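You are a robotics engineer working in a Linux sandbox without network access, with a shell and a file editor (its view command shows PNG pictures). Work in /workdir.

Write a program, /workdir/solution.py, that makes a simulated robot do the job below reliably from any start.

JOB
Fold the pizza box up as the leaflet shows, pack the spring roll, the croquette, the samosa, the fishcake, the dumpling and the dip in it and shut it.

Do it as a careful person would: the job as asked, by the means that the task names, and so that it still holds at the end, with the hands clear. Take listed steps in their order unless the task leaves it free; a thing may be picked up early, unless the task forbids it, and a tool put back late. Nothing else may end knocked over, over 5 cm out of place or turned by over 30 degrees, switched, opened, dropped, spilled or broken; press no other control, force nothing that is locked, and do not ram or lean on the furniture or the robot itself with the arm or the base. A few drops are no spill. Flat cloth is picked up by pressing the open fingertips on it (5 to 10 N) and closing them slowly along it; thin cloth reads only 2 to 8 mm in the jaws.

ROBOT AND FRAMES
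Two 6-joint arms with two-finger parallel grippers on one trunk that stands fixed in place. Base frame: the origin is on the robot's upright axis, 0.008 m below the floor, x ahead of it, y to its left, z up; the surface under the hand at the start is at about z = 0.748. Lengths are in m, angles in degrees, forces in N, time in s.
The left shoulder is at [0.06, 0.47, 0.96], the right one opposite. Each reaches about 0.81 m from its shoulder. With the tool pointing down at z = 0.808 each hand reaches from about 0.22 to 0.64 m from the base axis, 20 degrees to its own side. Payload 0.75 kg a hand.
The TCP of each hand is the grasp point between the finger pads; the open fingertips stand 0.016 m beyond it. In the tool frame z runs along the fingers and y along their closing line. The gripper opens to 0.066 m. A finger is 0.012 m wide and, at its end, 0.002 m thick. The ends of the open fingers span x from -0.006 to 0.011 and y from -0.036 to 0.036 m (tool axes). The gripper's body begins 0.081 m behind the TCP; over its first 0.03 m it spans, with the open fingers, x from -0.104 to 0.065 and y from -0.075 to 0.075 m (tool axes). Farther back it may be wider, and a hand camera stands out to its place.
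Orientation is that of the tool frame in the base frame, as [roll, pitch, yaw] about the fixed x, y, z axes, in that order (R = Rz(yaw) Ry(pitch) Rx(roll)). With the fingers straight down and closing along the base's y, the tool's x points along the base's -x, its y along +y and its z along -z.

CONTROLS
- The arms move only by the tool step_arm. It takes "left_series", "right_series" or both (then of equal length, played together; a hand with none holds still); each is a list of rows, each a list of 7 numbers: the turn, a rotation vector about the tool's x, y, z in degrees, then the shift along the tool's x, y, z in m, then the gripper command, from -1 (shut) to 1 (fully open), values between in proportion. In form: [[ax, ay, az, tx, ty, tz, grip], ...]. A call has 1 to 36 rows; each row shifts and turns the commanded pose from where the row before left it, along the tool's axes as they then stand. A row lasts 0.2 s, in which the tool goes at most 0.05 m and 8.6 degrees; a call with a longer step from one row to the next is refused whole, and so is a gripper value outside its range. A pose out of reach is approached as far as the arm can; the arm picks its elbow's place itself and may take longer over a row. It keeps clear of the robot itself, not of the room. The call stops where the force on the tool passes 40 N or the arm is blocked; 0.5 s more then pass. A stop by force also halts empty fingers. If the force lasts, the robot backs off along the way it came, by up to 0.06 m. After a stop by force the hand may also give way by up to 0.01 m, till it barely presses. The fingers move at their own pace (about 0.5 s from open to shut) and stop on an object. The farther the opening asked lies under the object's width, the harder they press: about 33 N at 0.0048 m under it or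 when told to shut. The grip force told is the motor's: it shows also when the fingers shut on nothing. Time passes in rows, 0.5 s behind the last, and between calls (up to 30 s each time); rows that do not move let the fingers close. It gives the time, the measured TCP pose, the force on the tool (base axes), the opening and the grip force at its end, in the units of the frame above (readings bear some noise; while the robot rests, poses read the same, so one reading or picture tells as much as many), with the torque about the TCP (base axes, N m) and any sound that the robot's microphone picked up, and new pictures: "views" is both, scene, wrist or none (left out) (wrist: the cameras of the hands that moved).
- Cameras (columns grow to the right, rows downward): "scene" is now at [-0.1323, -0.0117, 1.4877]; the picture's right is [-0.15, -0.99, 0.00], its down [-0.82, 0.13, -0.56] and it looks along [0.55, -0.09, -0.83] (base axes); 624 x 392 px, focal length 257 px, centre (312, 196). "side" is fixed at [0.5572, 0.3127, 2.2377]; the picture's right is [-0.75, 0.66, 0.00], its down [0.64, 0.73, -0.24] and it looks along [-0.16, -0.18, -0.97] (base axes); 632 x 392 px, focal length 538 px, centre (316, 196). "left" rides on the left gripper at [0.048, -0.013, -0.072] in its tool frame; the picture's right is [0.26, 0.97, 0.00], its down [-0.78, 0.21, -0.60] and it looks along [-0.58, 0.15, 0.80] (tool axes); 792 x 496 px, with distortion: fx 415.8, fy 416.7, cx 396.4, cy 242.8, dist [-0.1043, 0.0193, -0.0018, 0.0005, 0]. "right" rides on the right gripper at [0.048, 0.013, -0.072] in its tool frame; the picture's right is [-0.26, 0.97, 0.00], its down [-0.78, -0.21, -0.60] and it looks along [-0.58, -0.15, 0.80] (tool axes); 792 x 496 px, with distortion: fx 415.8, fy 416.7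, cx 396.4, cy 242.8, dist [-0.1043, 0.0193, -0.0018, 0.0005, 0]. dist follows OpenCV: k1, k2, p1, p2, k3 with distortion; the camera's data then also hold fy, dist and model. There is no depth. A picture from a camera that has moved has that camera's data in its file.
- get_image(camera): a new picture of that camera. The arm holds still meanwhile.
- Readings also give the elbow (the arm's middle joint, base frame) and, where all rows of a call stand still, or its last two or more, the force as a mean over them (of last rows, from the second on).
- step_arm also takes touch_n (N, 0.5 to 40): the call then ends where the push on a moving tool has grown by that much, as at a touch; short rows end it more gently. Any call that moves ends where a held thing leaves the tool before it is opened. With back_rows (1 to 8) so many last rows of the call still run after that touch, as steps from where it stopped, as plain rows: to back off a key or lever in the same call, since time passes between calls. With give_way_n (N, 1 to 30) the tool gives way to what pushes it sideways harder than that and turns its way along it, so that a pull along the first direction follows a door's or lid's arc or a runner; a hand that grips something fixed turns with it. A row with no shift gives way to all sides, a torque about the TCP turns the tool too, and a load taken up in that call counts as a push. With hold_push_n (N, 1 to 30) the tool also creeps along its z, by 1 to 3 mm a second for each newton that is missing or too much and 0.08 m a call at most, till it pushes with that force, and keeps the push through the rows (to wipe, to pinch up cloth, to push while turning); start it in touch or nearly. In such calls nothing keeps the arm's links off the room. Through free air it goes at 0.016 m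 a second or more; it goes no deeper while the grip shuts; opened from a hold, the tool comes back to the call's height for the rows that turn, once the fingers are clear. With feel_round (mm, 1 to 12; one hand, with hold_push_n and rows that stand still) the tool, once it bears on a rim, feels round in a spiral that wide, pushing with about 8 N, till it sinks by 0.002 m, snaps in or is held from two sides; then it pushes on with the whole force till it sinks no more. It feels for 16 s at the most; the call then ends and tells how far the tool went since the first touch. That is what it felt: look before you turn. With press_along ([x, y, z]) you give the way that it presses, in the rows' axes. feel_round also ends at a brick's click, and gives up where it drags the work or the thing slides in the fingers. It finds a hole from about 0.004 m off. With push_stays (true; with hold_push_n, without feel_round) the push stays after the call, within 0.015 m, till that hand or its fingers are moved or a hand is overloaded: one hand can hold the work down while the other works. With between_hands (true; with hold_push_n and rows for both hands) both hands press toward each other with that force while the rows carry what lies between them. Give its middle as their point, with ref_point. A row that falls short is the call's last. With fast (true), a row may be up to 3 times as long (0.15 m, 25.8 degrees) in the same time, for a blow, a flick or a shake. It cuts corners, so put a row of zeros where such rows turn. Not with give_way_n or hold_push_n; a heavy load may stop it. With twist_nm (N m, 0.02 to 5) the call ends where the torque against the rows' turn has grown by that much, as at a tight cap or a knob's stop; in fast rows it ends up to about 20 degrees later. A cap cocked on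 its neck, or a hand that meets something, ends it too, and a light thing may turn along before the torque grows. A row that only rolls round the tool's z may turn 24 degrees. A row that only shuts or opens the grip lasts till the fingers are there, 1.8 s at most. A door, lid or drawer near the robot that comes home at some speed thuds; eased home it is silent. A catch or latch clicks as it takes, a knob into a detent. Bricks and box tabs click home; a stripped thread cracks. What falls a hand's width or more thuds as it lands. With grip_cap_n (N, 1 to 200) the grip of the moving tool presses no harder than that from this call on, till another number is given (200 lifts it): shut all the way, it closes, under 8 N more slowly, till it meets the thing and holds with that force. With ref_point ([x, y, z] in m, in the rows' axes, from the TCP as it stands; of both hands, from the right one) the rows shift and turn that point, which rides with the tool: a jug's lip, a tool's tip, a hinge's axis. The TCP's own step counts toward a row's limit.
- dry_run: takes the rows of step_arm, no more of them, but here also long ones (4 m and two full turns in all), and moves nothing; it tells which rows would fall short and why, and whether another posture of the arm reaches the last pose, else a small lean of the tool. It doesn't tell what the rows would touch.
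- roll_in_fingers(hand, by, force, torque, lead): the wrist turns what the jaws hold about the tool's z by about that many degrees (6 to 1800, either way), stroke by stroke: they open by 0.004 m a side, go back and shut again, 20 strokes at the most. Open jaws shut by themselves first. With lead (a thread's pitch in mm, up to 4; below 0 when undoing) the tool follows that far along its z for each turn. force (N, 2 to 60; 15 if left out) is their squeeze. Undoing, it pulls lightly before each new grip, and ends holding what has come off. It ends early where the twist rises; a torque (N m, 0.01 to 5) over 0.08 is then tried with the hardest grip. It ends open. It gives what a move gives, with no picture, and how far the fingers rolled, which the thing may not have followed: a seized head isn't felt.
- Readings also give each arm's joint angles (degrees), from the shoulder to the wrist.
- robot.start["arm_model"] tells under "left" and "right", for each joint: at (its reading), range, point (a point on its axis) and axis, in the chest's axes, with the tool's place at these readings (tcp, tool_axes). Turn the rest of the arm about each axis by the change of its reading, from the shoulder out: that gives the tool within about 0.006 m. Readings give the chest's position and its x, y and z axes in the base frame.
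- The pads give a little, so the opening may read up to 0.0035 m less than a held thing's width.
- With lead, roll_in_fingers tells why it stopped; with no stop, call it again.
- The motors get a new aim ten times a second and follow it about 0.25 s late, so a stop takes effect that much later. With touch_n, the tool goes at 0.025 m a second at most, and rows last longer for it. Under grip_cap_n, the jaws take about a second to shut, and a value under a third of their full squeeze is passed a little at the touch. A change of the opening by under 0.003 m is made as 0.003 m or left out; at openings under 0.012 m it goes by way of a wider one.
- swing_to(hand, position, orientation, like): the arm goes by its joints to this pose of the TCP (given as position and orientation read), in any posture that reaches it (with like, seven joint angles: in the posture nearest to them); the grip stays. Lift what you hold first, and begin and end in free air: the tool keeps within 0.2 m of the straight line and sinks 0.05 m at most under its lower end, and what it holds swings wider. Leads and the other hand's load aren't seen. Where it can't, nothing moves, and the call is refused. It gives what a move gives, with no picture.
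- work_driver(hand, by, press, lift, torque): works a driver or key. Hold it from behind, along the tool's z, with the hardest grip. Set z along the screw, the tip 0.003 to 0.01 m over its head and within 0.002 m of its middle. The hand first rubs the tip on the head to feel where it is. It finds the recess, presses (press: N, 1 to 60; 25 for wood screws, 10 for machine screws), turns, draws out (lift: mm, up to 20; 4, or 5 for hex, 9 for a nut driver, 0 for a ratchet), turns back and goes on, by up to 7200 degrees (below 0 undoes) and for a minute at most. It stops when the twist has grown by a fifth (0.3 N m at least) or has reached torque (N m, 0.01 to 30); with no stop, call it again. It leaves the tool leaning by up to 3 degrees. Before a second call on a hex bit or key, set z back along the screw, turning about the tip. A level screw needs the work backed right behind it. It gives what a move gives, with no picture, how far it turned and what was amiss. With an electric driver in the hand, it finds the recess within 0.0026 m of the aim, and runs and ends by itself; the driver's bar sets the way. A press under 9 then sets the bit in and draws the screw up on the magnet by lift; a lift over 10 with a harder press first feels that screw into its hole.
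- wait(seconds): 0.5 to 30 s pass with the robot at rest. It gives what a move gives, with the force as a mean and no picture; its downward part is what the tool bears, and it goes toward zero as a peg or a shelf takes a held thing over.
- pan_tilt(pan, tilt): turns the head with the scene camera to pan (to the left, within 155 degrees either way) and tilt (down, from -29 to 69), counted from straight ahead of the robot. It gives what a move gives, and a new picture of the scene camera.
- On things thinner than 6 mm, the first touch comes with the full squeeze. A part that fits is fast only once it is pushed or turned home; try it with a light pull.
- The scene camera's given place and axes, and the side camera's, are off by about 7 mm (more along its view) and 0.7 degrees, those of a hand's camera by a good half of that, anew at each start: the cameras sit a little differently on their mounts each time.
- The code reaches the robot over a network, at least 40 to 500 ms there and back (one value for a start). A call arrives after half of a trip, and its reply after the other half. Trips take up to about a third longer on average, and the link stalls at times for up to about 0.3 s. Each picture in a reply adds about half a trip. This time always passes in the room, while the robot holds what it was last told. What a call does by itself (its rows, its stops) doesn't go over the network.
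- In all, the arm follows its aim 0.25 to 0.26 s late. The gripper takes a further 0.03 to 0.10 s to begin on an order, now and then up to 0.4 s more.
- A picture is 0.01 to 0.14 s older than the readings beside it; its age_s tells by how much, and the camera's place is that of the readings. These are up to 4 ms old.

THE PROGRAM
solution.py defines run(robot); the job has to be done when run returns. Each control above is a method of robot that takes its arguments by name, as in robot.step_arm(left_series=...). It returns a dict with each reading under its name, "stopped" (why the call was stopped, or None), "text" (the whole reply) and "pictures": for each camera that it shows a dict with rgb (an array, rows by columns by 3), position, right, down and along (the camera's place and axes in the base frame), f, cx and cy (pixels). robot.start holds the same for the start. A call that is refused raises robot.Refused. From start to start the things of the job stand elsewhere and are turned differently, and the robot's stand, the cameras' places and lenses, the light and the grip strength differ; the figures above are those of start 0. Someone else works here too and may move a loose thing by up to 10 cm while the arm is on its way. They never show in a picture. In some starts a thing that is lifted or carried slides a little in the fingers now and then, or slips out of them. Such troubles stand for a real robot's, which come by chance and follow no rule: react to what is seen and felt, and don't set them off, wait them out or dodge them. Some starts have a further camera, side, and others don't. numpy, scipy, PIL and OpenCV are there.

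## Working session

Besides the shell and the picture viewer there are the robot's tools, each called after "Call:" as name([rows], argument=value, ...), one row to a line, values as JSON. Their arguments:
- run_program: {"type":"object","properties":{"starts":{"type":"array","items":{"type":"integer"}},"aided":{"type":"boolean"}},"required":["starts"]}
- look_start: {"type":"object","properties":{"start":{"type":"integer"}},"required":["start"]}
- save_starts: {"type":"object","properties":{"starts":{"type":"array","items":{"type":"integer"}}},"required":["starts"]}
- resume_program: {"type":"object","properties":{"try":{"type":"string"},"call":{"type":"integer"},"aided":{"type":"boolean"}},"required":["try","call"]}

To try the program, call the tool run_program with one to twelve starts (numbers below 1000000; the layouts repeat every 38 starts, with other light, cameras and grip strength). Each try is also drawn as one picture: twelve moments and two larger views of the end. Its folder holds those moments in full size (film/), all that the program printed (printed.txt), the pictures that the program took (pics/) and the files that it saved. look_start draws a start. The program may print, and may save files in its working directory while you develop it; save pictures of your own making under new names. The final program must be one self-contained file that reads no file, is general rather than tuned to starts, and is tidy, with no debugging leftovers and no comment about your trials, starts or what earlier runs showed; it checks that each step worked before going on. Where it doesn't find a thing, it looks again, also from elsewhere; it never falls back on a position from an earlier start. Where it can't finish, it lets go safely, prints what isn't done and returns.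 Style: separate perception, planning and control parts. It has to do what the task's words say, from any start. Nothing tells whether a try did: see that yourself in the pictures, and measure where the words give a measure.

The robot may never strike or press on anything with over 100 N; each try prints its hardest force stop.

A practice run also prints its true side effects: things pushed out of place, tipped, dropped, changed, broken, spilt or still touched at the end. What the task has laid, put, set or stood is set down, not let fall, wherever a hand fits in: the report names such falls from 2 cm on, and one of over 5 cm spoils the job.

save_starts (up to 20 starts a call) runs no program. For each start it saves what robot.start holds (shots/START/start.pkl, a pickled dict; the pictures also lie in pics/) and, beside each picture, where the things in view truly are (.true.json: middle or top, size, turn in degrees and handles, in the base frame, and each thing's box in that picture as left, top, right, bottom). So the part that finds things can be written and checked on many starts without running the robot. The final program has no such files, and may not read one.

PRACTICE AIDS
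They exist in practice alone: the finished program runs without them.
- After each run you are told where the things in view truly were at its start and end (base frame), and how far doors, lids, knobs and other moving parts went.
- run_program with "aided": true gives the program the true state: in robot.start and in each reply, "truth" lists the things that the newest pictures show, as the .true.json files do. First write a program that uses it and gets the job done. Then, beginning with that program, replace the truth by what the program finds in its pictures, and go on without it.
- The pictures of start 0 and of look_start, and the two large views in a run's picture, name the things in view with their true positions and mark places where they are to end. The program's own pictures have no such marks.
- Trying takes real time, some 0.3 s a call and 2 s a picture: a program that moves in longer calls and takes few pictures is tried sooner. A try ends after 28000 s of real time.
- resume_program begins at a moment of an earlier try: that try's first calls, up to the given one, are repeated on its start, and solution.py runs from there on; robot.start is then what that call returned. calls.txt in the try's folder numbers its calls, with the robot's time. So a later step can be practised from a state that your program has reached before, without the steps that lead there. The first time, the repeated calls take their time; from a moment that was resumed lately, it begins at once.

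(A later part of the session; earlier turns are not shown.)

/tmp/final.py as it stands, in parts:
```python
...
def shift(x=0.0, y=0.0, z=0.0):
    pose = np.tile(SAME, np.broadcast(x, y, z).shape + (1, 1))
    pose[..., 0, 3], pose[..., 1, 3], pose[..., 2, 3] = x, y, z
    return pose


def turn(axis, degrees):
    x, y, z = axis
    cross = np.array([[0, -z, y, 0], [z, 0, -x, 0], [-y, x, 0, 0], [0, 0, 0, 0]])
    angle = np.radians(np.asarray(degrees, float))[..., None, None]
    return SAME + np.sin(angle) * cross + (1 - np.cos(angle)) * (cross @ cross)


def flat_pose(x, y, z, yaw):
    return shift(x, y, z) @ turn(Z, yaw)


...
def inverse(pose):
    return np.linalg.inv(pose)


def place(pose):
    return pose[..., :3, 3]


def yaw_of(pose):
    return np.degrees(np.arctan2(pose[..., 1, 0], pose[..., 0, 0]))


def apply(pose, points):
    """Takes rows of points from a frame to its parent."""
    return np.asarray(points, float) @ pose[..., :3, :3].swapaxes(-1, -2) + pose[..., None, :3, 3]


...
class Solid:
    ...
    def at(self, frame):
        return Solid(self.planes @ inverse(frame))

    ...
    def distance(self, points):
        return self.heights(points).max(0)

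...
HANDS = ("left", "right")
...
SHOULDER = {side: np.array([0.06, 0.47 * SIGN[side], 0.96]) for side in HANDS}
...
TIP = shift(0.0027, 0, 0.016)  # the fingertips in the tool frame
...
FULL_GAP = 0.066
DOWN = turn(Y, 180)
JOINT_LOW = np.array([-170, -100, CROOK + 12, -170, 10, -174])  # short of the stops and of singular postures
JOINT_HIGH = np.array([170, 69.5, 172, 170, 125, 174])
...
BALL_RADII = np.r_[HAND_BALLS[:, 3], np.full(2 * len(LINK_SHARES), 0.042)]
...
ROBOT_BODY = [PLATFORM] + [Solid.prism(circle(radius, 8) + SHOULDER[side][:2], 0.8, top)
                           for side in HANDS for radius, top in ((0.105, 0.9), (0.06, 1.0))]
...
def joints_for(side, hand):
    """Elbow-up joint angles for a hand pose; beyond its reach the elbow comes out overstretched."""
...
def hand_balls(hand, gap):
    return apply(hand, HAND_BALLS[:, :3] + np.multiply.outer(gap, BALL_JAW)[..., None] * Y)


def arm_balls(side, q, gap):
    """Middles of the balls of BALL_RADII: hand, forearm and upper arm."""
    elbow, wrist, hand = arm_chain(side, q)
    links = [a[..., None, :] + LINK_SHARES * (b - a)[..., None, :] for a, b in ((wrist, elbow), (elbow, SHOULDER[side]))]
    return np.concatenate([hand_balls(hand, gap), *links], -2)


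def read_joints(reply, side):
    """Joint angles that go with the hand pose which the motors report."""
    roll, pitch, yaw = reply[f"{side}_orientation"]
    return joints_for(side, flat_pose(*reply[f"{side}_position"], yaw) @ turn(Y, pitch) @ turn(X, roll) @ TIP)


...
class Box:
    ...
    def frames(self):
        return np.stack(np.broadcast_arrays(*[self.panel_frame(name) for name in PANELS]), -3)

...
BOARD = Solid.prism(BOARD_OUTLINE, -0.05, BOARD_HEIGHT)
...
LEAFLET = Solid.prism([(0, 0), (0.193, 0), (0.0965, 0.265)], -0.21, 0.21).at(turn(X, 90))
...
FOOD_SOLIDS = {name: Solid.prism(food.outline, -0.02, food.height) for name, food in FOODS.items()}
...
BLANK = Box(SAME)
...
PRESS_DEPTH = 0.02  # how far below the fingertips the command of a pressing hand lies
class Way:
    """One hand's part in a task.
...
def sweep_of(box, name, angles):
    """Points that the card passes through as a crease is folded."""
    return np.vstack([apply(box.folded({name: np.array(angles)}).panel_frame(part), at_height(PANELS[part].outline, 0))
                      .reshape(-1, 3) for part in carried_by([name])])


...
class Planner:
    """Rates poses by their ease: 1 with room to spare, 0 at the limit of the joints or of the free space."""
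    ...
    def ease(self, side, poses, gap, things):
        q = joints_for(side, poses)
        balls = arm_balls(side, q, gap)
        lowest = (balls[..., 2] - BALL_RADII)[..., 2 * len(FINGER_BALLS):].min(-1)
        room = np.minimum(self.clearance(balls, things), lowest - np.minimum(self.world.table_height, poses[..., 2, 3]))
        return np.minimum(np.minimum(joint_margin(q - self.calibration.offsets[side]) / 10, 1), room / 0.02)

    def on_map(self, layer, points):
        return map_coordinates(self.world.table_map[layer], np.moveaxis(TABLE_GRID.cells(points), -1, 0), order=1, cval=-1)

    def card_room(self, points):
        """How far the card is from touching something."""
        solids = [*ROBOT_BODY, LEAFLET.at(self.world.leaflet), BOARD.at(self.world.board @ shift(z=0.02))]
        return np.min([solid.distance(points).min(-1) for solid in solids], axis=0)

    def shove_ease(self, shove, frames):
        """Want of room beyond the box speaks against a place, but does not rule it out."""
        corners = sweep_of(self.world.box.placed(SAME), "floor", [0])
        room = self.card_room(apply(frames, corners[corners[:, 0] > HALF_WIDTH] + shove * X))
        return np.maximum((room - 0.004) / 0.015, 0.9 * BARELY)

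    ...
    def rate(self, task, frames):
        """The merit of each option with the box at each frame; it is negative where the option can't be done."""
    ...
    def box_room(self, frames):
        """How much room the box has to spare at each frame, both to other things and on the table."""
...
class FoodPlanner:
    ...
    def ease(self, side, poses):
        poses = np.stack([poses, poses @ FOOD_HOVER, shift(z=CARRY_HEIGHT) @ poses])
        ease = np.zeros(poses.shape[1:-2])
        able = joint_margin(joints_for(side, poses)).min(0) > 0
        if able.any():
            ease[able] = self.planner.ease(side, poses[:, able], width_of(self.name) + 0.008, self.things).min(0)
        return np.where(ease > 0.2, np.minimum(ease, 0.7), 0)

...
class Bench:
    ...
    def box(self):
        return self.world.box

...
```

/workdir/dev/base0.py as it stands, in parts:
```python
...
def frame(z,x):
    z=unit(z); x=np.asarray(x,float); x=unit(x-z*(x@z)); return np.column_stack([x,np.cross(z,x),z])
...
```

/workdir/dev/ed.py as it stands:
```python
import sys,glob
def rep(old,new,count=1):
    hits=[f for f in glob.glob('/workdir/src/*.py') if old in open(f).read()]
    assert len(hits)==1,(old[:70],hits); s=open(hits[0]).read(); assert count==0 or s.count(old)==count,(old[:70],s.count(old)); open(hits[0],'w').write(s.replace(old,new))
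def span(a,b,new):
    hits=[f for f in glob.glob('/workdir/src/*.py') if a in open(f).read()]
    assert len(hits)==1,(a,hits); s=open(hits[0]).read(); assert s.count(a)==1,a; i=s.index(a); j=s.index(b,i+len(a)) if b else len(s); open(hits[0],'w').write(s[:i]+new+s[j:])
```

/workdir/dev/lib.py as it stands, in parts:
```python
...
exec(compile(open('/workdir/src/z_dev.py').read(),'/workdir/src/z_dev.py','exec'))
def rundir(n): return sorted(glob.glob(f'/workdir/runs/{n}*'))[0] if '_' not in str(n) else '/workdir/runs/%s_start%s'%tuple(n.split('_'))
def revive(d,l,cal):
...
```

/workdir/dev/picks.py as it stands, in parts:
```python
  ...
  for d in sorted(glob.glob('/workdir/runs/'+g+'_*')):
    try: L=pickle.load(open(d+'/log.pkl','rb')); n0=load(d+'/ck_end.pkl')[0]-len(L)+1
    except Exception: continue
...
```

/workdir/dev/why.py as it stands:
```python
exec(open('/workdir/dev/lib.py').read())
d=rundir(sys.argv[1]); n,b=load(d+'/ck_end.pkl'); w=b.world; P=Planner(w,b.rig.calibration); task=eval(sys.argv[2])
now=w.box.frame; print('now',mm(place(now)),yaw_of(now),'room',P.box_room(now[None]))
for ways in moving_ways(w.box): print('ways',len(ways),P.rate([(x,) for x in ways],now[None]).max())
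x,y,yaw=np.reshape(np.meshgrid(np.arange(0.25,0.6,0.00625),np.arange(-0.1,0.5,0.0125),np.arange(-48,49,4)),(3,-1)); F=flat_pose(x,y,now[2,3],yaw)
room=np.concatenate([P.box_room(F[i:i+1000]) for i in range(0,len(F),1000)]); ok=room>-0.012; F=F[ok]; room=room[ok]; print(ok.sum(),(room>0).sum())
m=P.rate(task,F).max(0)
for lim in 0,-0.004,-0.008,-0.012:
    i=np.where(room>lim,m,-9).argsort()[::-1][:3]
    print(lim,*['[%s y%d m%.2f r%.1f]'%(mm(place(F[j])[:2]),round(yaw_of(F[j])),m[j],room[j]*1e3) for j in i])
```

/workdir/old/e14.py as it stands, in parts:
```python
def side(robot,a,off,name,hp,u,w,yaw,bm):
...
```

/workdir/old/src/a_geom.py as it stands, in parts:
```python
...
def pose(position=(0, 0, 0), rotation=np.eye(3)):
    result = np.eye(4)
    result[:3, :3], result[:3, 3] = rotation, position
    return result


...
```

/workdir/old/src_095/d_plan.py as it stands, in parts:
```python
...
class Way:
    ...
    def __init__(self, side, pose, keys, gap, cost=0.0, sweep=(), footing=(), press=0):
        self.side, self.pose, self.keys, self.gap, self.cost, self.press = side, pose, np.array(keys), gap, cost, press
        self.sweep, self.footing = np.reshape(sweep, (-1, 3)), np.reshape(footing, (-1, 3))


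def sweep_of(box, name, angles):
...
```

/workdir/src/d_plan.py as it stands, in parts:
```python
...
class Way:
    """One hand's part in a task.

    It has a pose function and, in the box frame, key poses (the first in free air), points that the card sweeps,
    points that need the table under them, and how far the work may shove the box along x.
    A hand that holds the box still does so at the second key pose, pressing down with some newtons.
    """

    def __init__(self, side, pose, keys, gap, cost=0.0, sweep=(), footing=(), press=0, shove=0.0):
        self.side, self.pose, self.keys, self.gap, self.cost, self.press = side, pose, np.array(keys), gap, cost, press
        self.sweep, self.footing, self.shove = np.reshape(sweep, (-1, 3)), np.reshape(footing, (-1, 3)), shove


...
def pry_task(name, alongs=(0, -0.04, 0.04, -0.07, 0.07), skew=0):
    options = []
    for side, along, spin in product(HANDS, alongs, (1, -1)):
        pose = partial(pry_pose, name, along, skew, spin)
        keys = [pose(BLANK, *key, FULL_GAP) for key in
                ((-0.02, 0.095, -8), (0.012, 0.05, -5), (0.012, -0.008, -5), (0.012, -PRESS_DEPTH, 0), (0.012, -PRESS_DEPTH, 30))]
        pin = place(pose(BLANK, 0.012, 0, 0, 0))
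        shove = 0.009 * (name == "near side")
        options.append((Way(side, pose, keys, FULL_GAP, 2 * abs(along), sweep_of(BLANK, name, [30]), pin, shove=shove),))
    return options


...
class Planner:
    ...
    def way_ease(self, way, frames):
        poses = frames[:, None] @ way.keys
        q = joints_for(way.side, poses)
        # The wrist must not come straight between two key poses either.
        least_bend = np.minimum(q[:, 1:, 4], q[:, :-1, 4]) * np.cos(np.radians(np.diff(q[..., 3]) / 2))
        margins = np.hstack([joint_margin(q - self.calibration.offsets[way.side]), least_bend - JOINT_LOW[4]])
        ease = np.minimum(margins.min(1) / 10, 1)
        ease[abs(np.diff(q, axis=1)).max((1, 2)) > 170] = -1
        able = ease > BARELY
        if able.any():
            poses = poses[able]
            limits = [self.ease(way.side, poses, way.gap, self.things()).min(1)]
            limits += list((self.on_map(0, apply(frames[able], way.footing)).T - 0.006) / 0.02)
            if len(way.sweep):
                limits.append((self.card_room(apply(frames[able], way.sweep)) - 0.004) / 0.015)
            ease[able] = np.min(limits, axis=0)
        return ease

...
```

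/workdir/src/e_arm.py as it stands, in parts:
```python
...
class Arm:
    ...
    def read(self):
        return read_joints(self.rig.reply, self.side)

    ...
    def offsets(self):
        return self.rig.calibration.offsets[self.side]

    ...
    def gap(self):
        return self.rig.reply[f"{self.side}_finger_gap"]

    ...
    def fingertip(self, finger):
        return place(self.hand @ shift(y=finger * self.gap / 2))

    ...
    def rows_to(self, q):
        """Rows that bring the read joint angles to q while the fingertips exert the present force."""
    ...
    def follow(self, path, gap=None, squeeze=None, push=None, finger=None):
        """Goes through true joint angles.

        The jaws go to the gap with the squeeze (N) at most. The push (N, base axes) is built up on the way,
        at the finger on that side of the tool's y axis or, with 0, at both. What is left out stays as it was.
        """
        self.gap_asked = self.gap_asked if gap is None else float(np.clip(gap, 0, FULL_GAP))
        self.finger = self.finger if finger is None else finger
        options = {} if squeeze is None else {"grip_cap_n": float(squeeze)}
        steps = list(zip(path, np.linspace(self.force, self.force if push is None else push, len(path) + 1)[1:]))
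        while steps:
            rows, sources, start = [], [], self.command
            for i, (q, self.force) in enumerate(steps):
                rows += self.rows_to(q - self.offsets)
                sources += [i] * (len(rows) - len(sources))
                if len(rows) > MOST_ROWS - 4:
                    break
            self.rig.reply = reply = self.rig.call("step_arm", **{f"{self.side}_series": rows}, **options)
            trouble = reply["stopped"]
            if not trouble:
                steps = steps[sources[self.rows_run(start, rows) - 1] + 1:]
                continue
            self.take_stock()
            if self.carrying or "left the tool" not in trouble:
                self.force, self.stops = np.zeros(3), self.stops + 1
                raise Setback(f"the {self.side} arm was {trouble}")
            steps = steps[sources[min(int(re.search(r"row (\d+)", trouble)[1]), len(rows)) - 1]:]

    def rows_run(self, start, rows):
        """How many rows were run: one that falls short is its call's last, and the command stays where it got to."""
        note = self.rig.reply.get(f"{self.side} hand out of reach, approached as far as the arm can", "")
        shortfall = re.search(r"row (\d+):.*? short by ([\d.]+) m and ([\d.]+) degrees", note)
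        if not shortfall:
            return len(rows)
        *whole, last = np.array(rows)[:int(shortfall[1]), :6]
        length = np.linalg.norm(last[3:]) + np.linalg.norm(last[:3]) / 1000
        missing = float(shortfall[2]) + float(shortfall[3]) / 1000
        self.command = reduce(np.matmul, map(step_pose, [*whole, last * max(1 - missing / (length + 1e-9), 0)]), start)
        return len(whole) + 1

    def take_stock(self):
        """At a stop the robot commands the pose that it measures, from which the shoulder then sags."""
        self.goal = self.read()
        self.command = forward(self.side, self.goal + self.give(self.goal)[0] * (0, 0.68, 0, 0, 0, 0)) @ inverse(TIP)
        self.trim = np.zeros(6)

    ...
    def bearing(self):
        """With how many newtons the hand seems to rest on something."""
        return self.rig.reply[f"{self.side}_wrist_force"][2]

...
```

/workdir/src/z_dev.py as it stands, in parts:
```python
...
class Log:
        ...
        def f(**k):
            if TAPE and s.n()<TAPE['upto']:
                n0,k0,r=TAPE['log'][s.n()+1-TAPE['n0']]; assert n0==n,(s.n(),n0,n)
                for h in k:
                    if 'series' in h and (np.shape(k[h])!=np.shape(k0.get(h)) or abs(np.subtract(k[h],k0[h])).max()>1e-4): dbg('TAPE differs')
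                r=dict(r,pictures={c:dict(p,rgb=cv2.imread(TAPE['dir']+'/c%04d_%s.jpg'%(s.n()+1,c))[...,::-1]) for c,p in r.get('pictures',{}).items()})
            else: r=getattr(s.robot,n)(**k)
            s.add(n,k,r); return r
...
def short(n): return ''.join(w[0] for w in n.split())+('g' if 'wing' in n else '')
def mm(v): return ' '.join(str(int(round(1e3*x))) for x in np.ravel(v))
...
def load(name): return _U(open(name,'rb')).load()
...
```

```bash
cd /workdir && cat > dev/why2.py <<'E'
exec(open('/workdir/dev/lib.py').read())
def explain(P,task,F):
    for way in dict.fromkeys(w for o in task for w in o):
        poses=F@way.keys; q=joints_for(way.side,poses); qq=q-P.calibration.offsets[way.side]; m=np.minimum(qq-JOINT_LOW,JOINT_HIGH-qq); k,j=np.unravel_index(m.argmin(),m.shape)
        if m.min()<-8: continue
        balls=arm_balls(way.side,q,way.gap); s='%s%s j%d@%d=%.1f'%(way.side[0],[short(a) if isinstance(a,str) else a for a in way.pose.args],j+1,k,m.min()/10)
        for nm,solid,mg,n in [('leaf',LEAFLET.at(P.world.leaflet),0.015,99),('board',BOARD.at(P.world.board),0.004,99)]+[('body%d'%i,b,0.016,len(BALL_RADII)-6) for i,b in enumerate(ROBOT_BODY)]+[(f[:3],FOOD_SOLIDS[f].at(G),0.006,99) for f,G in P.world.foods.items()]:
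            c=(solid.distance(balls)-BALL_RADII-mg)[:,:n]; k,i=np.unravel_index(c.argmin(),c.shape)
            if c.min()<0.008: s+=' %s@%d.%d=%.2f'%(nm,k,i,c.min()/0.02)
        if len(way.footing): s+=' foot %.2f'%((P.on_map(0,apply(F,way.footing)).min()-0.006)/0.02)
        if len(way.sweep): s+=' sweep %.2f'%((P.card_room(apply(F,way.sweep))-0.004)/0.015)
        if way.shove: s+=' shove %.2f'%P.shove_ease(way.shove,F[None])[0]
        print('  ',s)
if __name__=='__main__':
    d=rundir(sys.argv[1]); n,b=load(d+'/ck_end.pkl'); w=b.world; P=Planner(w,b.rig.calibration); task=eval(sys.argv[2])
    for a in sys.argv[3:]:
        x,y,yaw=eval(a); F=flat_pose(x,y,w.box.frame[2,3],yaw); print(a,'room %.1f'%(P.box_room(F[None])[0]*1e3),'merit %.2f'%P.rate(task,F[None]).max()); explain(P,task,F)
E
OMP_NUM_THREADS=1 python3 dev/why2.py 102_419 "pry_task('near side')+ear_lift_task('near side')" .375,.3,8 .385,.3,8 .4,.425,0
```

```text
.375,.3,8 room 0.6 merit -0.25
   l['ns', 0, 0, 1] j5@2=0.9 body0@3.17=-0.64 foot 5.78 sweep 1.86 shove 0.35
   l['ns', 0, 0, -1] j5@2=0.9 body0@3.23=-0.64 foot 5.78 sweep 1.86 shove 0.35
   l['ns', -0.04, 0, 1] j5@2=0.4 body0@2.7=-0.79 foot 6.04 sweep 1.86 shove 0.35
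   l['ns', -0.04, 0, -1] j5@2=0.5 body0@2.12=-0.79 foot 6.04 sweep 1.86 shove 0.35
   l['ns', 0.04, 0, 1] j6@0=0.7 body0@2.17=-0.61 foot 5.52 sweep 1.86 shove 0.35
   l['ns', 0.04, 0, -1] j5@2=1.4 body0@2.23=-0.61 foot 5.52 sweep 1.86 shove 0.35
   l['ns', -0.07, 0, 1] j5@2=0.1 body0@2.7=-1.00 foot 6.25 sweep 1.86 shove 0.35
   l['ns', -0.07, 0, -1] j5@2=0.2 body0@2.12=-1.00 foot 6.25 sweep 1.86 shove 0.35
   l['ns', 0.07, 0, 1] j6@0=0.5 body0@2.17=-0.50 foot 5.31 sweep 1.86 shove 0.35
   l['ns', 0.07, 0, -1] j5@2=1.7 body0@2.23=-0.50 foot 5.31 sweep 1.86 shove 0.35
   l['nfe', 0, 0, 1] j5@4=1.0 body0@4.26=-0.26 foot 3.33 sweep 3.69
   l['ns', np.float64(0.1), np.float64(9.0), 1] j6@0=-0.6 body0@2.17=-0.31 foot 5.31 sweep 1.86 shove 0.35
   l['ns', np.float64(0.1), np.float64(9.0), -1] j5@2=2.1 body0@2.23=-0.31 foot 5.31 sweep 1.86 shove 0.35
   l['nfe', 0, 0, -1] j5@4=1.0 body0@4.24=-0.18 foot 3.33 sweep 3.69
   l['nbe', 0, 0, 1] j5@3=-0.1 body0@3.24=-1.07 body1@0.24=-0.18 foot 4.12 sweep 1.47
   l['ns', np.float64(-0.1), np.float64(-9.0), 1] j5@2=-0.2 body0@2.4=-1.16 body1@0.7=-0.67 foot 5.66 sweep 1.86 shove 0.35
   l['ns', np.float64(-0.1), np.float64(-9.0), -1] j5@2=-0.2 body0@2.15=-1.16 body1@0.12=-0.67 foot 5.66 sweep 1.86 shove 0.35
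   l['nbe', 0, 0, -1] j6@0=-0.4 body0@4.26=-0.26 body1@2.26=-2.30 body2@0.26=-1.20 foot 4.12 sweep 1.47
.385,.3,8 room -3.7 merit -0.11
   l['ns', 0, 0, 1] j5@2=0.9 body0@2.17=-0.49 foot 6.26 sweep 2.53 shove -0.14
   l['ns', 0, 0, -1] j5@2=1.0 body0@2.23=-0.49 foot 6.26 sweep 2.53 shove -0.14
   l['ns', -0.04, 0, 1] j5@2=0.5 body0@2.17=-0.61 foot 6.53 sweep 2.53 shove -0.14
   l['ns', -0.04, 0, -1] j5@2=0.6 body0@2.23=-0.61 foot 6.53 sweep 2.53 shove -0.14
   l['ns', 0.04, 0, 1] j6@0=0.9 body0@2.17=-0.30 foot 6.00 sweep 2.53 shove -0.14
   l['ns', 0.04, 0, -1] j5@2=1.4 body0@2.23=-0.30 foot 6.00 sweep 2.53 shove -0.14
   l['ns', -0.07, 0, 1] j5@2=0.2 body0@3.17=-0.63 foot 6.72 sweep 2.53 shove -0.14
   l['ns', -0.07, 0, -1] j5@2=0.2 body0@3.23=-0.63 foot 6.72 sweep 2.53 shove -0.14
   l['ns', 0.07, 0, 1] j6@0=0.7 body0@2.17=-0.15 foot 5.80 sweep 2.53 shove -0.14
   l['ns', 0.07, 0, -1] j5@2=1.8 body0@2.23=-0.15 foot 5.80 sweep 2.53 shove -0.14
   l['nfe', 0, 0, 1] j5@4=1.0 body0@4.26=-0.26 foot 3.83 sweep 4.36
   l['ns', np.float64(0.1), np.float64(9.0), 1] j6@0=-0.4 body0@2.17=0.05 foot 5.81 sweep 2.53 shove -0.14
   l['ns', np.float64(0.1), np.float64(9.0), -1] j5@2=2.2 body0@2.23=0.05 foot 5.81 sweep 2.53 shove -0.14
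   l['nfe', 0, 0, -1] j5@4=1.0 body0@4.24=0.32 foot 3.83 sweep 4.36
   l['nbe', 0, 0, 1] j5@3=0.1 body0@3.24=-0.85 body1@0.24=-0.18 foot 4.57 sweep 2.13
   l['ns', np.float64(-0.1), np.float64(-9.0), 1] j5@2=-0.1 body0@3.21=-0.76 body1@0.17=-0.23 foot 6.15 sweep 2.53 shove -0.14
   l['ns', np.float64(-0.1), np.float64(-9.0), -1] j5@2=-0.1 body0@3.19=-0.76 body1@0.23=-0.23 foot 6.15 sweep 2.53 shove -0.14
   l['nbe', 0, 0, -1] j6@0=-0.4 body0@4.26=-0.26 body1@2.26=-1.83 body2@0.26=-0.74 foot 4.57 sweep 2.13
.4,.425,0 room 1.0 merit 0.02
   l['ns', 0, 0, 1] j5@2=-0.1 body0@2.17=0.03 body1@0.17=-0.25 foot 7.43 sweep 4.67 shove 0.05
   l['ns', 0, 0, -1] j5@2=-0.1 body0@2.19=0.03 body1@0.19=-0.25 foot 7.43 sweep 4.67 shove 0.05
   l['ns', -0.04, 0, 1] j5@2=-0.1 body0@2.17=0.03 body1@0.17=-0.25 foot 7.75 sweep 4.67 shove 0.05
   l['ns', -0.04, 0, -1] j5@2=-0.1 body0@2.19=0.03 body1@0.19=-0.25 foot 7.75 sweep 4.67 shove 0.05
   l['ns', 0.04, 0, 1] j5@2=0.1 body0@2.17=0.03 body1@0.17=0.01 foot 7.54 sweep 4.67 shove 0.05
   l['ns', 0.04, 0, -1] j5@2=0.2 body0@2.19=0.03 body1@0.23=0.01 foot 7.54 sweep 4.67 shove 0.05
   l['ns', -0.07, 0, 1] j5@2=-0.1 body0@2.17=0.03 body1@0.17=-0.25 foot 8.29 sweep 4.67 shove 0.05
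   l['ns', -0.07, 0, -1] j5@2=-0.1 body0@2.19=0.03 body1@0.19=-0.25 foot 8.29 sweep 4.67 shove 0.05
   l['ns', 0.07, 0, 1] j5@2=0.3 body0@2.17=0.03 foot 7.84 sweep 4.67 shove 0.05
   l['ns', 0.07, 0, -1] j5@2=0.4 body0@2.19=0.03 foot 7.84 sweep 4.67 shove 0.05
   l['nfe', 0, 0, 1] j5@3=1.1 body0@4.26=-0.26 body1@4.26=0.22 foot 5.66 sweep 4.30
   l['ns', np.float64(0.1), np.float64(9.0), 1] j5@2=0.6 body0@2.17=0.00 foot 7.45 sweep 4.67 shove 0.05
   l['ns', np.float64(0.1), np.float64(9.0), -1] j5@2=0.7 body0@2.23=0.00 foot 7.45 sweep 4.67 shove 0.05
   l['nfe', 0, 0, -1] j5@3=1.1 foot 5.66 sweep 4.30
   l['nbe', 0, 0, 1] j5@3=0.5 foot 7.22 sweep 4.30
   l['ns', np.float64(-0.1), np.float64(-9.0), 1] j5@2=0.0 body0@2.21=0.00 body1@0.21=-0.25 foot 9.04 sweep 4.67 shove 0.05
   l['ns', np.float64(-0.1), np.float64(-9.0), -1] j5@2=-0.0 body0@2.19=0.00 body1@0.19=-0.25 foot 9.04 sweep 4.67 shove 0.05
   l['nbe', 0, 0, -1] j5@3=0.5 body0@4.26=-0.26 body1@4.26=-1.50 foot 7.22 sweep 4.30
```

```bash
cd /workdir && cat > dev/notes.py <<'E'
exec(open('/workdir/dev/lib.py').read())
import re,collections
low=len(BALL_RADII)-6
for g in sys.argv[1:]:
  for d in sorted(glob.glob('/workdir/runs/'+g+'_*')):
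    try: L=pickle.load(open(d+'/log.pkl','rb'))
    except Exception: continue
    notes=[]; best=(9,)
    for i,(n,k,r) in enumerate(L):
        if n!='step_arm': continue
        for h in HANDS:
            if h+'_series' not in k: continue
            q=read_joints(r,h); B=arm_balls(h,q,r[h+'_finger_gap']); c=np.array([(s.distance(B)-BALL_RADII)[:low] for s in ROBOT_BODY]); s,b=np.unravel_index(c.argmin(),c.shape)
            t=r.get(h+' hand out of reach, approached as far as the arm can')
            if t: notes.append((i+1,h[0],round(c.min()*1e3),s,b,round(r[h+'_wrist_force'][2]),t))
            elif c.min()<best[0]: best=(c.min(),i+1,s,b,round(r[h+'_wrist_force'][2]))
    print(d.split('/')[-1].replace('start',''),'min %.0f @%d body%d ball%d F%d'%(best[0]*1e3,*best[1:]),len(notes),*['%d%s c%d b%d.%d F%d %s'%(*x[:6],re.sub(r'\s+',' ',x[6])[-70:]) for x in notes[:1]])
E
OMP_NUM_THREADS=1 python3 dev/notes.py 09[0-5] 100 101 102 | awk '$3<28 || $8>0'
```

```text
090_29 min 25 @432 body0 ball14 F2 0
090_32 min 32 @776 body0 ball21 F1 1 493l c57 b0.17 F0 an't take that pose from this posture; short by 0.0 m and 4.0 degrees)
090_76 min 24 @909 body0 ball26 F2 1 688r c37 b0.19 F16 the arm would meet the robot's body; short by 0.007 m and 1.0 degrees)
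090_77 min 15 @550 body1 ball17 F2 0
095_313 min 31 @722 body0 ball4 F1 1 581l c156 b1.34 F1 an't take that pose from this posture; short by 0.0 m and 3.0 degrees)
095_314 min 25 @626 body0 ball14 F-4 0
095_316 min 31 @125 body0 ball23 F10 2 353l c134 b2.35 F-3 't take that pose from this posture; short by 0.005 m and 2.0 degrees)
095_317 min 26 @606 body0 ball25 F2 3 428l c125 b2.34 F10 't take that pose from this posture; short by 0.007 m and 2.0 degrees)
095_318 min 19 @573 body0 ball25 F2 0
095_324 min 21 @176 body0 ball25 F10 0
095_325 min 39 @374 body0 ball23 F9 26 192l c119 b2.35 F19 6 at its end (1 is at the shoulder); short by 0.002 m and 3.0 degrees)
095_331 min 21 @539 body0 ball11 F2 1 258l c49 b0.24 F-2 't take that pose from this posture; short by 0.006 m and 2.0 degrees)
100_343 min 27 @274 body0 ball12 F2 0
100_344 min 47 @528 body0 ball29 F15 22 311l c133 b2.34 F-3 6 at its end (1 is at the shoulder); short by 0.012 m and 5.0 degrees)
100_347 min 22 @496 body0 ball14 F2 0
100_353 min 26 @494 body1 ball19 F3 0
100_359 min 24 @362 body0 ball28 F16 0
101_408 min 23 @443 body0 ball6 F1 1 559l c164 b1.35 F0 an't take that pose from this posture; short by 0.0 m and 3.0 degrees)
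101_409 min 24 @466 body0 ball14 F-4 0
101_410 min 24 @940 body0 ball26 F3 0
101_411 min 27 @582 body0 ball21 F-5 0
102_418 min 22 @632 body0 ball19 F-4 0
102_423 min 24 @406 body0 ball15 F2 0
```

```bash
cd /workdir && python3 - <<'E'
exec(open('/workdir/dev/lib.py').read())
d=rundir('102_419'); n,b=load(d+'/ck_end.pkl'); a=b.arms['left']; a.trim=np.zeros(6)
for r in .22,.26,.3,.35,.4,.45,.5,.55:
    o=[]
    for lean,F in (-5,6),(0,17),(13,17),(30,11),(-13,17),(-30,11):
        H=shift(.06+r,.47,.74)@turn(Y,lean)@DOWN; q=joints_for('left',H); a.goal=q; a.force=-F*Z; a.heading=np.zeros(6); a.command=H@inverse(TIP); a.rows_to(q)
        C=a.command@TIP; o.append('%d/%dN: %s'%(lean,F,mm(place(C@shift(z=-.108))-place(H@shift(z=-.108)))))
    print(r,*o,sep=' | ')
E
grep -n "PRESS_DEPTH" src/*.py | cut -c1-150
```

```text
0.22 | -5/6N: 1 0 1 | 0/17N: -2 0 -2 | 13/17N: 0 0 -2 | 30/11N: 3 0 1 | -13/17N: -4 0 -3 | -30/11N: -1 6 -1
0.26 | -5/6N: 1 0 1 | 0/17N: -3 0 -3 | 13/17N: -1 0 -2 | 30/11N: 3 0 1 | -13/17N: -5 0 -3 | -30/11N: -2 4 -2
0.3 | -5/6N: 1 0 1 | 0/17N: -3 0 -4 | 13/17N: -1 0 -3 | 30/11N: 2 0 1 | -13/17N: -5 0 -4 | -30/11N: -3 3 -2
0.35 | -5/6N: 1 0 2 | 0/17N: -4 0 -5 | 13/17N: -2 0 -4 | 30/11N: 2 0 2 | -13/17N: -6 0 -6 | -30/11N: -4 2 -3
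0.4 | -5/6N: 1 0 3 | 0/17N: -5 0 -6 | 13/17N: -3 0 -5 | 30/11N: 1 0 2 | -13/17N: -7 0 -7 | -30/11N: -4 1 -3
0.45 | -5/6N: 1 0 4 | 0/17N: -5 0 -8 | 13/17N: -3 1 -7 | 30/11N: 1 0 2 | -13/17N: -8 0 -9 | -30/11N: -5 0 -4
0.5 | -5/6N: 1 0 6 | 0/17N: -6 1 -9 | 13/17N: -3 1 -8 | 30/11N: 1 0 190 | -13/17N: -8 0 -11 | -30/11N: -5 0 -4
0.55 | -5/6N: 1 0 7 | 0/17N: -6 1 -11 | 13/17N: 4 1 25 | 30/11N: -103 0 326 | -13/17N: -8 0 -13 | -30/11N: -5 0 -5
src/d_plan.py:64:PRESS_DEPTH = 0.02  # how far below the fingertips the command of a pressing hand lies
src/d_plan.py:101:                ((-0.02, 0.095, -8), (0.012, 0.05, -5), (0.012, -0.008, -5), (0.012, -PRESS_DEPTH, 0), (0.012, -PRESS_DEPTH, 30))]
src/g_fold.py:33:    ease = bench.planner.ease(way.side, pose(inside, -PRESS_DEPTH, leans, 0.056), FULL_GAP, bench.planner.things())
```

```bash
cd /workdir && cat > dev/depth.py <<'E'
exec(open('/workdir/dev/lib.py').read())
R=[]
for g in sys.argv[1:]:
  for d in sorted(glob.glob('/workdir/runs/'+g+'_*')):
    try: L=pickle.load(open(d+'/log.pkl','rb')); n0,b=load(d+'/ck_0.pkl'); n1,_=load(d+'/ck_1.pkl')
    except Exception: continue
    off=load(d+'/ck_end.pkl')[0]-len(L)+1; z0=b.box.frame[2,3]; a=b.arms['left']; C=a.command
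    for i in range(n0+1,n1):
        n,k,r=L[i-off]
        if n!='step_arm' or 'left_series' not in k: continue
        b.rig.reply=r
        if r['stopped']: a.take_stock(); C=a.command; continue
        if r.get('left hand out of reach, approached as far as the arm can'): break
        C=reduce(np.matmul,map(step_pose,np.array(k['left_series'])[:,:6]),C); H=C@TIP; T=a.hand; g_=a.gap
        pin=min((1,-1),key=lambda f:a.fingertip(f)[2])
        if a.fingertip(pin)[2]<z0+0.006 and g_>0.03 and r['left_wrist_force'][2]>6:
            lean=np.degrees(np.arcsin(abs(T[2,1]))); dz=(hand_balls(H,g_)-hand_balls(T,g_))[16:24,2]
            R.append((np.linalg.norm((place(T)-SHOULDER['left'])[:2]),lean,(dz.min()+a.fingertip(pin)[2]-z0)*1e3))
R=np.array(R)
for lo,hi in (0,.25),(.25,.3),(.3,.35),(.35,.4),(.4,.45),(.45,.6):
    for l0,l1 in (0,10),(10,50):
        m=(R[:,0]>lo)&(R[:,0]<=hi)&(R[:,1]>=l0)&(R[:,1]<l1)
        if m.any(): print(lo,hi,l0,m.sum(),np.percentile(R[m,2],[0,2,10,50,90]).round(1))
E
OMP_NUM_THREADS=1 python3 dev/depth.py 095 100 101 102
```

```text
0 0.25 0 29 [-1.2 -1.1 -0.2  1.   2.7]
0 0.25 10 11 [0.6 0.6 0.7 2.2 4.1]
0.25 0.3 0 148 [-8.7 -6.9 -5.6 -2.9  1.1]
0.25 0.3 10 101 [-3.5 -3.2 -1.3  1.9  5.2]
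0.3 0.35 0 482 [-12.6 -11.   -8.3  -3.6   1.6]
0.3 0.35 10 344 [-10.1  -7.   -4.9   0.2   5.8]
0.35 0.4 0 331 [-18.7 -13.8 -10.9  -6.1  -0.8]
0.35 0.4 10 248 [-14.2 -10.6  -6.6  -0.8   7.1]
0.4 0.45 0 322 [-21.7 -18.5 -15.6  -8.1  -1.3]
0.4 0.45 10 268 [-16.4 -15.  -10.6  -4.1   4.8]
0.45 0.6 0 1222 [-29.6 -26.1 -21.5 -11.8  -2.6]
0.45 0.6 10 959 [-28.1 -18.6 -14.4  -5.8   4. ]
```

```bash
cd /workdir && python3 - <<'E'
exec(open('dev/ed.py').read())
rep('''PRESS_DEPTH = 0.02  # how far below the fingertips the command of a pressing hand lies
''','''

def pressed(side, poses, share=1.0):
    """Where the command of a hand lies that bears down at these poses: the farther out, the softer is the arm."""
    reach = np.linalg.norm((place(poses) - SHOULDER[side])[..., :2], axis=-1)
    return shift(z=-np.interp(reach, (0.2, 0.48), (0.001, 0.02)) * share) @ poses
''')
rep('''    It has a pose function and, in the box frame, key poses (the first in free air), points that the card sweeps,
    points that need the table under them, and how far the work may shove the box along x.
''','''    It has a pose function and, in the box frame, key poses (the first in free air), how hard it bears down at each,
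    points that the card sweeps, points that need the table under them, and how far the work may shove the box along x.
''')
rep('''press=0, shove=0.0):''','''press=0, shove=0.0, bearing=0.0):''')
rep('''        self.sweep, self.footing, self.shove = np.reshape(sweep, (-1, 3)), np.reshape(footing, (-1, 3)), shove
''','''        self.sweep, self.footing = np.reshape(sweep, (-1, 3)), np.reshape(footing, (-1, 3))
        self.shove, self.bearing = shove, bearing
''')
rep('''        keys = [pose(BLANK, *key, FULL_GAP) for key in
                ((-0.02, 0.095, -8), (0.012, 0.05, -5), (0.012, -0.008, -5), (0.012, -PRESS_DEPTH, 0), (0.012, -PRESS_DEPTH, 30))]
        pin = place(pose(BLANK, 0.012, 0, 0, 0))
        shove = 0.009 * (name == "near side")
        options.append((Way(side, pose, keys, FULL_GAP, 2 * abs(along), sweep_of(BLANK, name, [30]), pin, shove=shove),))
''','''        keys = [pose(BLANK, *key, FULL_GAP) for key in
                ((-0.02, 0.095, -8), (0.012, 0.05, -5), (0.012, 0, -5), (0.012, 0, 0), (0.012, 0, 30))]
        pin = place(pose(BLANK, 0.012, 0, 0, 0))
        options.append((Way(side, pose, keys, FULL_GAP, 2 * abs(along), sweep_of(BLANK, name, [30]), pin,
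                            shove=0.009 * (name == "near side"), bearing=(0, 0, 0.4, 1, 1)),))
''')
rep('''        poses = frames[:, None] @ way.keys
        q = joints''','''        poses = pressed(way.side, frames[:, None] @ way.keys, way.bearing)
        q = joints''')
rep('''bench.planner.ease(way.side, pose(inside, -PRESS_DEPTH, leans, 0.056), FULL_GAP''','''bench.planner.ease(way.side, pressed(way.side, pose(inside, 0, leans, 0.056)), FULL_GAP''')
E
OMP_NUM_THREADS=1 python3 dev/why.py 102_419 "ear_lift_task('near side')" & OMP_NUM_THREADS=1 python3 dev/why.py 102_419 "pry_task('near side')" > /tmp/o2; wait; cat /tmp/o2
grep -n "class Grid" -A22 src/c_see.py; grep -n "TABLE_GRID =" src/*.py; grep -n "def map_table" -A32 src/c_see.py
```

```text
now 290 276 737 15.819102282892707 room [0.021]
ways 36 1.0
ways 12 0.92
2666 1489
0 [369 475 y-16 m0.31 r1.3] [369 487 y-16 m0.30 r2.3] [362 487 y-20 m0.23 r0.9]
-0.004 [369 475 y-16 m0.31 r1.3] [369 487 y-16 m0.30 r2.3] [362 487 y-20 m0.23 r0.9]
-0.008 [369 462 y-16 m0.31 r-4.3] [369 475 y-16 m0.31 r1.3] [369 487 y-16 m0.30 r2.3]
-0.012 [369 462 y-16 m0.31 r-4.3] [369 475 y-16 m0.31 r1.3] [369 487 y-16 m0.30 r2.3]
now 290 276 737 15.819102282892707 room [0.021]
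ways 36 1.0
ways 12 0.92
2666 1489
0 [400 425 y0 m0.04 r1.0] [362 487 y-20 m0.04 r0.9] [369 475 y-16 m-0.01 r1.3]
-0.004 [356 487 y-24 m0.11 r-2.7] [400 425 y0 m0.04 r1.0] [362 487 y-20 m0.04 r0.9]
-0.008 [369 475 y-20 m0.12 r-4.9] [369 487 y-20 m0.12 r-4.9] [356 487 y-24 m0.11 r-2.7]
-0.012 [362 487 y-24 m0.18 r-8.1] [369 475 y-20 m0.12 r-4.9] [369 487 y-20 m0.12 r-4.9]
114:class Grid:
115-    """Level cells over a part of the table."""
116-
117-    def __init__(self, low, high, cell):
118-        self.low, self.cell = np.asarray(low, float), cell
119-        self.xy = np.stack(np.meshgrid(*[np.arange(a, b, cell) for a, b in zip(low, high)], indexing="ij"), -1)
120-
121-    def cells(self, points):
122-        return (points[..., :2] - self.low) / self.cell
123-
124-    def covered(self, frame, outlines):
125-        return filled([self.cells(apply(frame, at_height(outline, 0))) for outline in outlines], self.xy.shape[:2])
126-
127-    def colours(self, views, z, solids=()):
128-        """The median of what the views show at the height z; NaN where none shows it."""
129-        points = at_height(self.xy.reshape(-1, 2), z)
130-        layers = []
131-        for view in views:
132-            pixels = view.project(points, view.eye)
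133-            pixels[depth_behind([*ROBOT_BODY, *solids], place(view.eye), points) < 0] = -9
134-            layers.append(view.colours(pixels.reshape(self.xy.shape)))
135-        layers = np.array(layers)
136-        order = np.argsort(layers.sum(-1, keepdims=True), 0)
src/c_see.py:176:TABLE_GRID = Grid((0.0, -0.7), (1.0, 0.95), 0.004)
218:def map_table(views, world):
219-    """For each cell, how far it lies within the table, and how far from the other things that lie there."""
220-    def depth_within(mask):
221-        return (distance_transform_edt(mask) - distance_transform_edt(~mask)) * TABLE_GRID.cell
222-
223-    def smoothed(mask):
224-        return cv2.medianBlur(np.uint8(mask), 7) > 0
225-
226-    colours = TABLE_GRID.colours(views, world.table_height, [LEAFLET.at(world.leaflet)])
227-    known = (TABLE_GRID.covered(world.box.frame, BLANK_OUTLINES) | TABLE_GRID.covered(world.board, [BOARD_OUTLINE])
228-             | TABLE_GRID.covered(world.leaflet, [rectangle(0.12, 0.23) + (0.1, 0)]))
229-    gaudy = smoothed((warmth(colours) > 0.6) | (colours[..., 0] > 1.3 * colours[..., 1])) & (depth_within(known) < -0.03)
230-    pieces, _ = label(smoothed(known | ((warmth(colours) > -0.09) & (colours[..., 0] > 0.45))) & ~gaudy)
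231-    ground = pieces == pieces[tuple(TABLE_GRID.cells(place(world.box.frame)).astype(int))]
232-    ground &= filled([np.argwhere(ground & (depth_within(known) < -0.012))], ground.shape)  # the blank may overhang
233-    before_edge = (np.cumsum(ground, 0) == 0) & ground.any(0)
234-    return np.array([depth_within(ground), depth_within((ground | before_edge) & ~gaudy)])
235-
236-
237-def roundness(colours, radius):
238-    """How well the edges at the radius (in cells) round each cell follow a circle, from -1 to 1."""
239-    def twice_turned(vectors, faint):
240-        return vectors ** 2 / (abs(vectors) ** 2 + faint ** 2)
241-
242-    down, across = np.gradient(cv2.GaussianBlur(np.log(colours[..., 1]), (0, 0), 0.8))
243-    edges = twice_turned(np.nan_to_num(down + 1j * across), 0.012)
244-    steps = np.arange(-int(radius) - 2, int(radius) + 3)
245-    spokes = steps[:, None] + 1j * steps
246-    ring = np.maximum(2 - abs(abs(spokes) - radius), 0)
247-    return fftconvolve(edges, twice_turned(spokes.conj(), 0.1) * ring / ring.sum(), "same").real
248-
249-
250-def food_cues(colours, food, cell):
```

```bash
cd /workdir && python3 - <<'E'
exec(open('/workdir/dev/lib.py').read())
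ds={int(d.split('start')[1].split('/')[0]):os.path.dirname(d) for d in sorted(glob.glob('/workdir/runs/*/ck_0.pkl')) if d.split('/')[3]>'085'}
import collections
G=collections.defaultdict(list)
for s,d in ds.items(): G[s%38].append((s,load(d+'/ck_0.pkl')[1].world))
print(len(ds),'missing',set(range(38))-set(G))
for l in sorted(G):
    s0,w0=G[l][0]; o=[]
    for s,w in G[l][1:]:
        T=w.leaflet@inverse(w0.leaflet); e=inverse(T@w0.box.frame)@w.box.frame; e2=inverse(T@w0.board)@w.board
        o.append('%d: %s y%.0f (box %s)'%(s,mm(place(w.box.frame)-place(w0.box.frame)),yaw_of(T),mm(place(e)[:2])))
    if o: print(l,s0,*o,sep=' | ')
print(np.percentile([w.table_height for l in G for s,w in G[l]],[0,10,50,90,100]))
E
```

```text
94 missing set()
0 | 0 | 76: -1 0 -4 y-0 (box -1 0) | 342: -1 0 -15 y-0 (box 0 1) | 418: 0 0 -10 y-0 (box 1 -1)
1 | 1 | 77: -9 100 -7 y0 (box 0 2) | 343: 1 0 0 y0 (box 0 2) | 419: -9 100 -15 y0 (box 0 2)
2 | 78 | 344: 1 1 3 y0 (box 1 2) | 420: 1 -1 18 y0 (box -3 0)
3 | 79 | 345: 1 0 5 y-0 (box 2 -1) | 421: 0 0 -3 y-0 (box 1 -1)
4 | 42 | 80: -1 -1 -3 y-0 (box 1 0) | 346: 0 0 13 y-0 (box 1 -2) | 422: 0 0 7 y-0 (box 0 -1)
5 | 81 | 271: -1 0 16 y0 (box -1 0) | 43: -250 -85 20 y45 (box 1 2) | 347: -302 -34 6 y45 (box -3 3) | 423: -301 -34 4 y45 (box -1 2)
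6 | 44 | 310: 1 0 2 y0 (box 1 1) | 424: 1 0 1 y-0 (box 0 1)
7 | 7 | 311: 0 0 -7 y-0 (box -2 0) | 425: 0 1 -5 y-0 (box -2 0)
8 | 312 | 426: 1 0 -8 y0 (box -1 -1)
10 | 48 | 314: 1 1 -2 y0 (box 0 2)
11 | 11 | 353: 1 0 -1 y-0 (box 0 1)
12 | 50 | 316: 1 2 -2 y-0 (box 1 1)
13 | 51 | 317: 48 51 15 y-0 (box 0 -1)
14 | 52 | 204: 55 -47 7 y0 (box 5 4) | 90: 55 52 3 y0 (box 5 4) | 318: 55 53 3 y0 (box 4 4)
15 | 15 | 129: 71 8 16 y-0 (box -2 1) | 53: -218 -5 19 y45 (box 0 -3) | 91: 64 77 2 y-1 (box -2 -3) | 395: 63 77 12 y-0 (box -2 -2)
16 | 16 | 358: 0 -1 -9 y-0 (box 0 -2)
17 | 17 | 359: 1 0 -2 y-0 (box 0 -1)
18 | 18 | 360: -5 102 -12 y-1 (box 4 1)
19 | 19 | 361: 0 1 2 y0 (box 0 1)
20 | 20 | 96: 45 53 17 y-0 (box 0 0) | 324: -2 0 6 y-0 (box -3 0)
21 | 59 | 325: 2 0 4 y-1 (box 4 -1)
22 | 22 | 402: 0 1 -13 y-0 (box 0 0)
24 | 24 | 404: 0 1 -5 y0 (box 0 2)
25 | 63 | 329: 2 0 -12 y0 (box 4 2)
26 | 26 | 406: 0 0 -5 y-1 (box 2 -2)
27 | 65 | 331: -1 0 5 y-0 (box 1 -2)
28 | 28 | 408: 0 0 2 y0 (box 0 2)
29 | 29 | 409: 0 0 -4 y-0 (box -1 -1)
30 | 30 | 410: -1 0 -2 y-0 (box 0 1)
31 | 31 | 411: 0 0 5 y0 (box 0 1)
32 | 32 | 412: 0 -1 9 y-0 (box 0 0)
33 | 33 | 413: -2 0 3 y0 (box -1 0)
34 | 34 | 414: 0 -1 -6 y-0 (box -1 -1)
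35 | 35 | 415: 0 1 3 y0 (box 0 1)
36 | 36 | 416: 1 1 0 y0 (box 1 1)
37 | 75 | 379: 0 1 7 y0 (box 0 1) | 417: 5 100 -5 y0 (box -4 -1)
[0.728 0.732 0.74  0.748 0.75 ]
```

```bash
cd /workdir && OMP_NUM_THREADS=1 python3 dev/why2.py 102_419 "pry_task('near side',(0.04,0.07))+ear_lift_task('near side')[:4]" .375,.3,8 .38,.32,8 .38,.32,12 .376,.3,4 | sed 's/np.float64//g; s/ foot [0-9.]*//'
```

```text
.375,.3,8 room 0.6 merit -0.31
   l['ns', 0.04, 0, 1] j6@0=0.7 body0@2.7=-0.24 sweep 1.86 shove 0.35
   l['ns', 0.04, 0, -1] j5@2=1.5 body0@2.12=-0.24 sweep 1.86 shove 0.35
   l['ns', 0.07, 0, 1] j6@0=0.5 body0@2.17=-0.21 sweep 1.86 shove 0.35
   l['ns', 0.07, 0, -1] j5@2=1.9 body0@2.23=-0.21 sweep 1.86 shove 0.35
   l['nfe', 0, 0, 1] j5@4=0.8 sweep 3.69
   l['ns', (0.1), (9.0), 1] j6@0=-0.6 body0@2.17=-0.02 sweep 1.86 shove 0.35
   l['ns', (0.1), (9.0), -1] j5@2=2.3 body0@2.23=-0.02 sweep 1.86 shove 0.35
.38,.32,8 room 0.9 merit -0.15
   l['ns', 0.04, 0, 1] j6@0=1.0 body0@2.17=-0.19 sweep 2.19 shove 0.04
   l['ns', 0.04, 0, -1] j5@2=1.3 body0@2.23=-0.19 sweep 2.19 shove 0.04
   l['ns', 0.07, 0, 1] j6@0=0.7 body0@2.17=-0.04 sweep 2.19 shove 0.04
   l['ns', 0.07, 0, -1] j5@2=1.7 body0@2.23=-0.04 sweep 2.19 shove 0.04
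   l['nfe', 0, 0, 1] j5@4=1.0 sweep 4.02
   l['ns', (0.1), (9.0), 1] j6@0=-0.4 body0@2.17=0.15 sweep 2.19 shove 0.04
   l['ns', (0.1), (9.0), -1] j5@2=2.1 body0@2.23=0.15 sweep 2.19 shove 0.04
.38,.32,12 room -8.5 merit -0.12
   l['ns', 0.04, 0, 1] j6@0=0.5 body0@2.17=-0.04 sweep 1.66 shove -0.14
   l['ns', 0.04, 0, -1] j5@2=1.5 body0@2.23=-0.04 sweep 1.66 shove -0.14
   l['ns', 0.07, 0, 1] j6@0=0.4 body0@2.17=0.18 sweep 1.66 shove -0.14
   l['ns', 0.07, 0, -1] j5@2=1.8 body0@2.23=0.18 sweep 1.66 shove -0.14
   l['nfe', 0, 0, 1] j5@4=0.8 sweep 4.62
   l['ns', (0.1), (9.0), 1] j6@0=-0.7 sweep 1.66 shove -0.14
   l['ns', (0.1), (9.0), -1] j5@2=2.2 sweep 1.66 shove -0.14
.376,.3,4 room -1.2 merit -0.33
   l['ns', 0.04, 0, 1] j6@0=1.1 body0@2.7=-0.34 sweep 2.51 shove 0.06
   l['ns', 0.04, 0, -1] j5@2=1.4 body0@2.12=-0.34 sweep 2.51 shove 0.06
   l['ns', 0.07, 0, 1] j6@0=0.9 body0@2.7=-0.23 sweep 2.51 shove 0.06
   l['ns', 0.07, 0, -1] j5@2=1.7 body0@2.12=-0.23 sweep 2.51 shove 0.06
   l['nfe', 0, 0, 1] j5@4=1.0 sweep 3.20
   l['ns', (0.1), (9.0), 1] j6@0=-0.2 body0@2.17=-0.22 sweep 2.51 shove 0.06
   l['ns', (0.1), (9.0), -1] j5@2=2.1 body0@2.23=-0.22 sweep 2.51 shove 0.06
```

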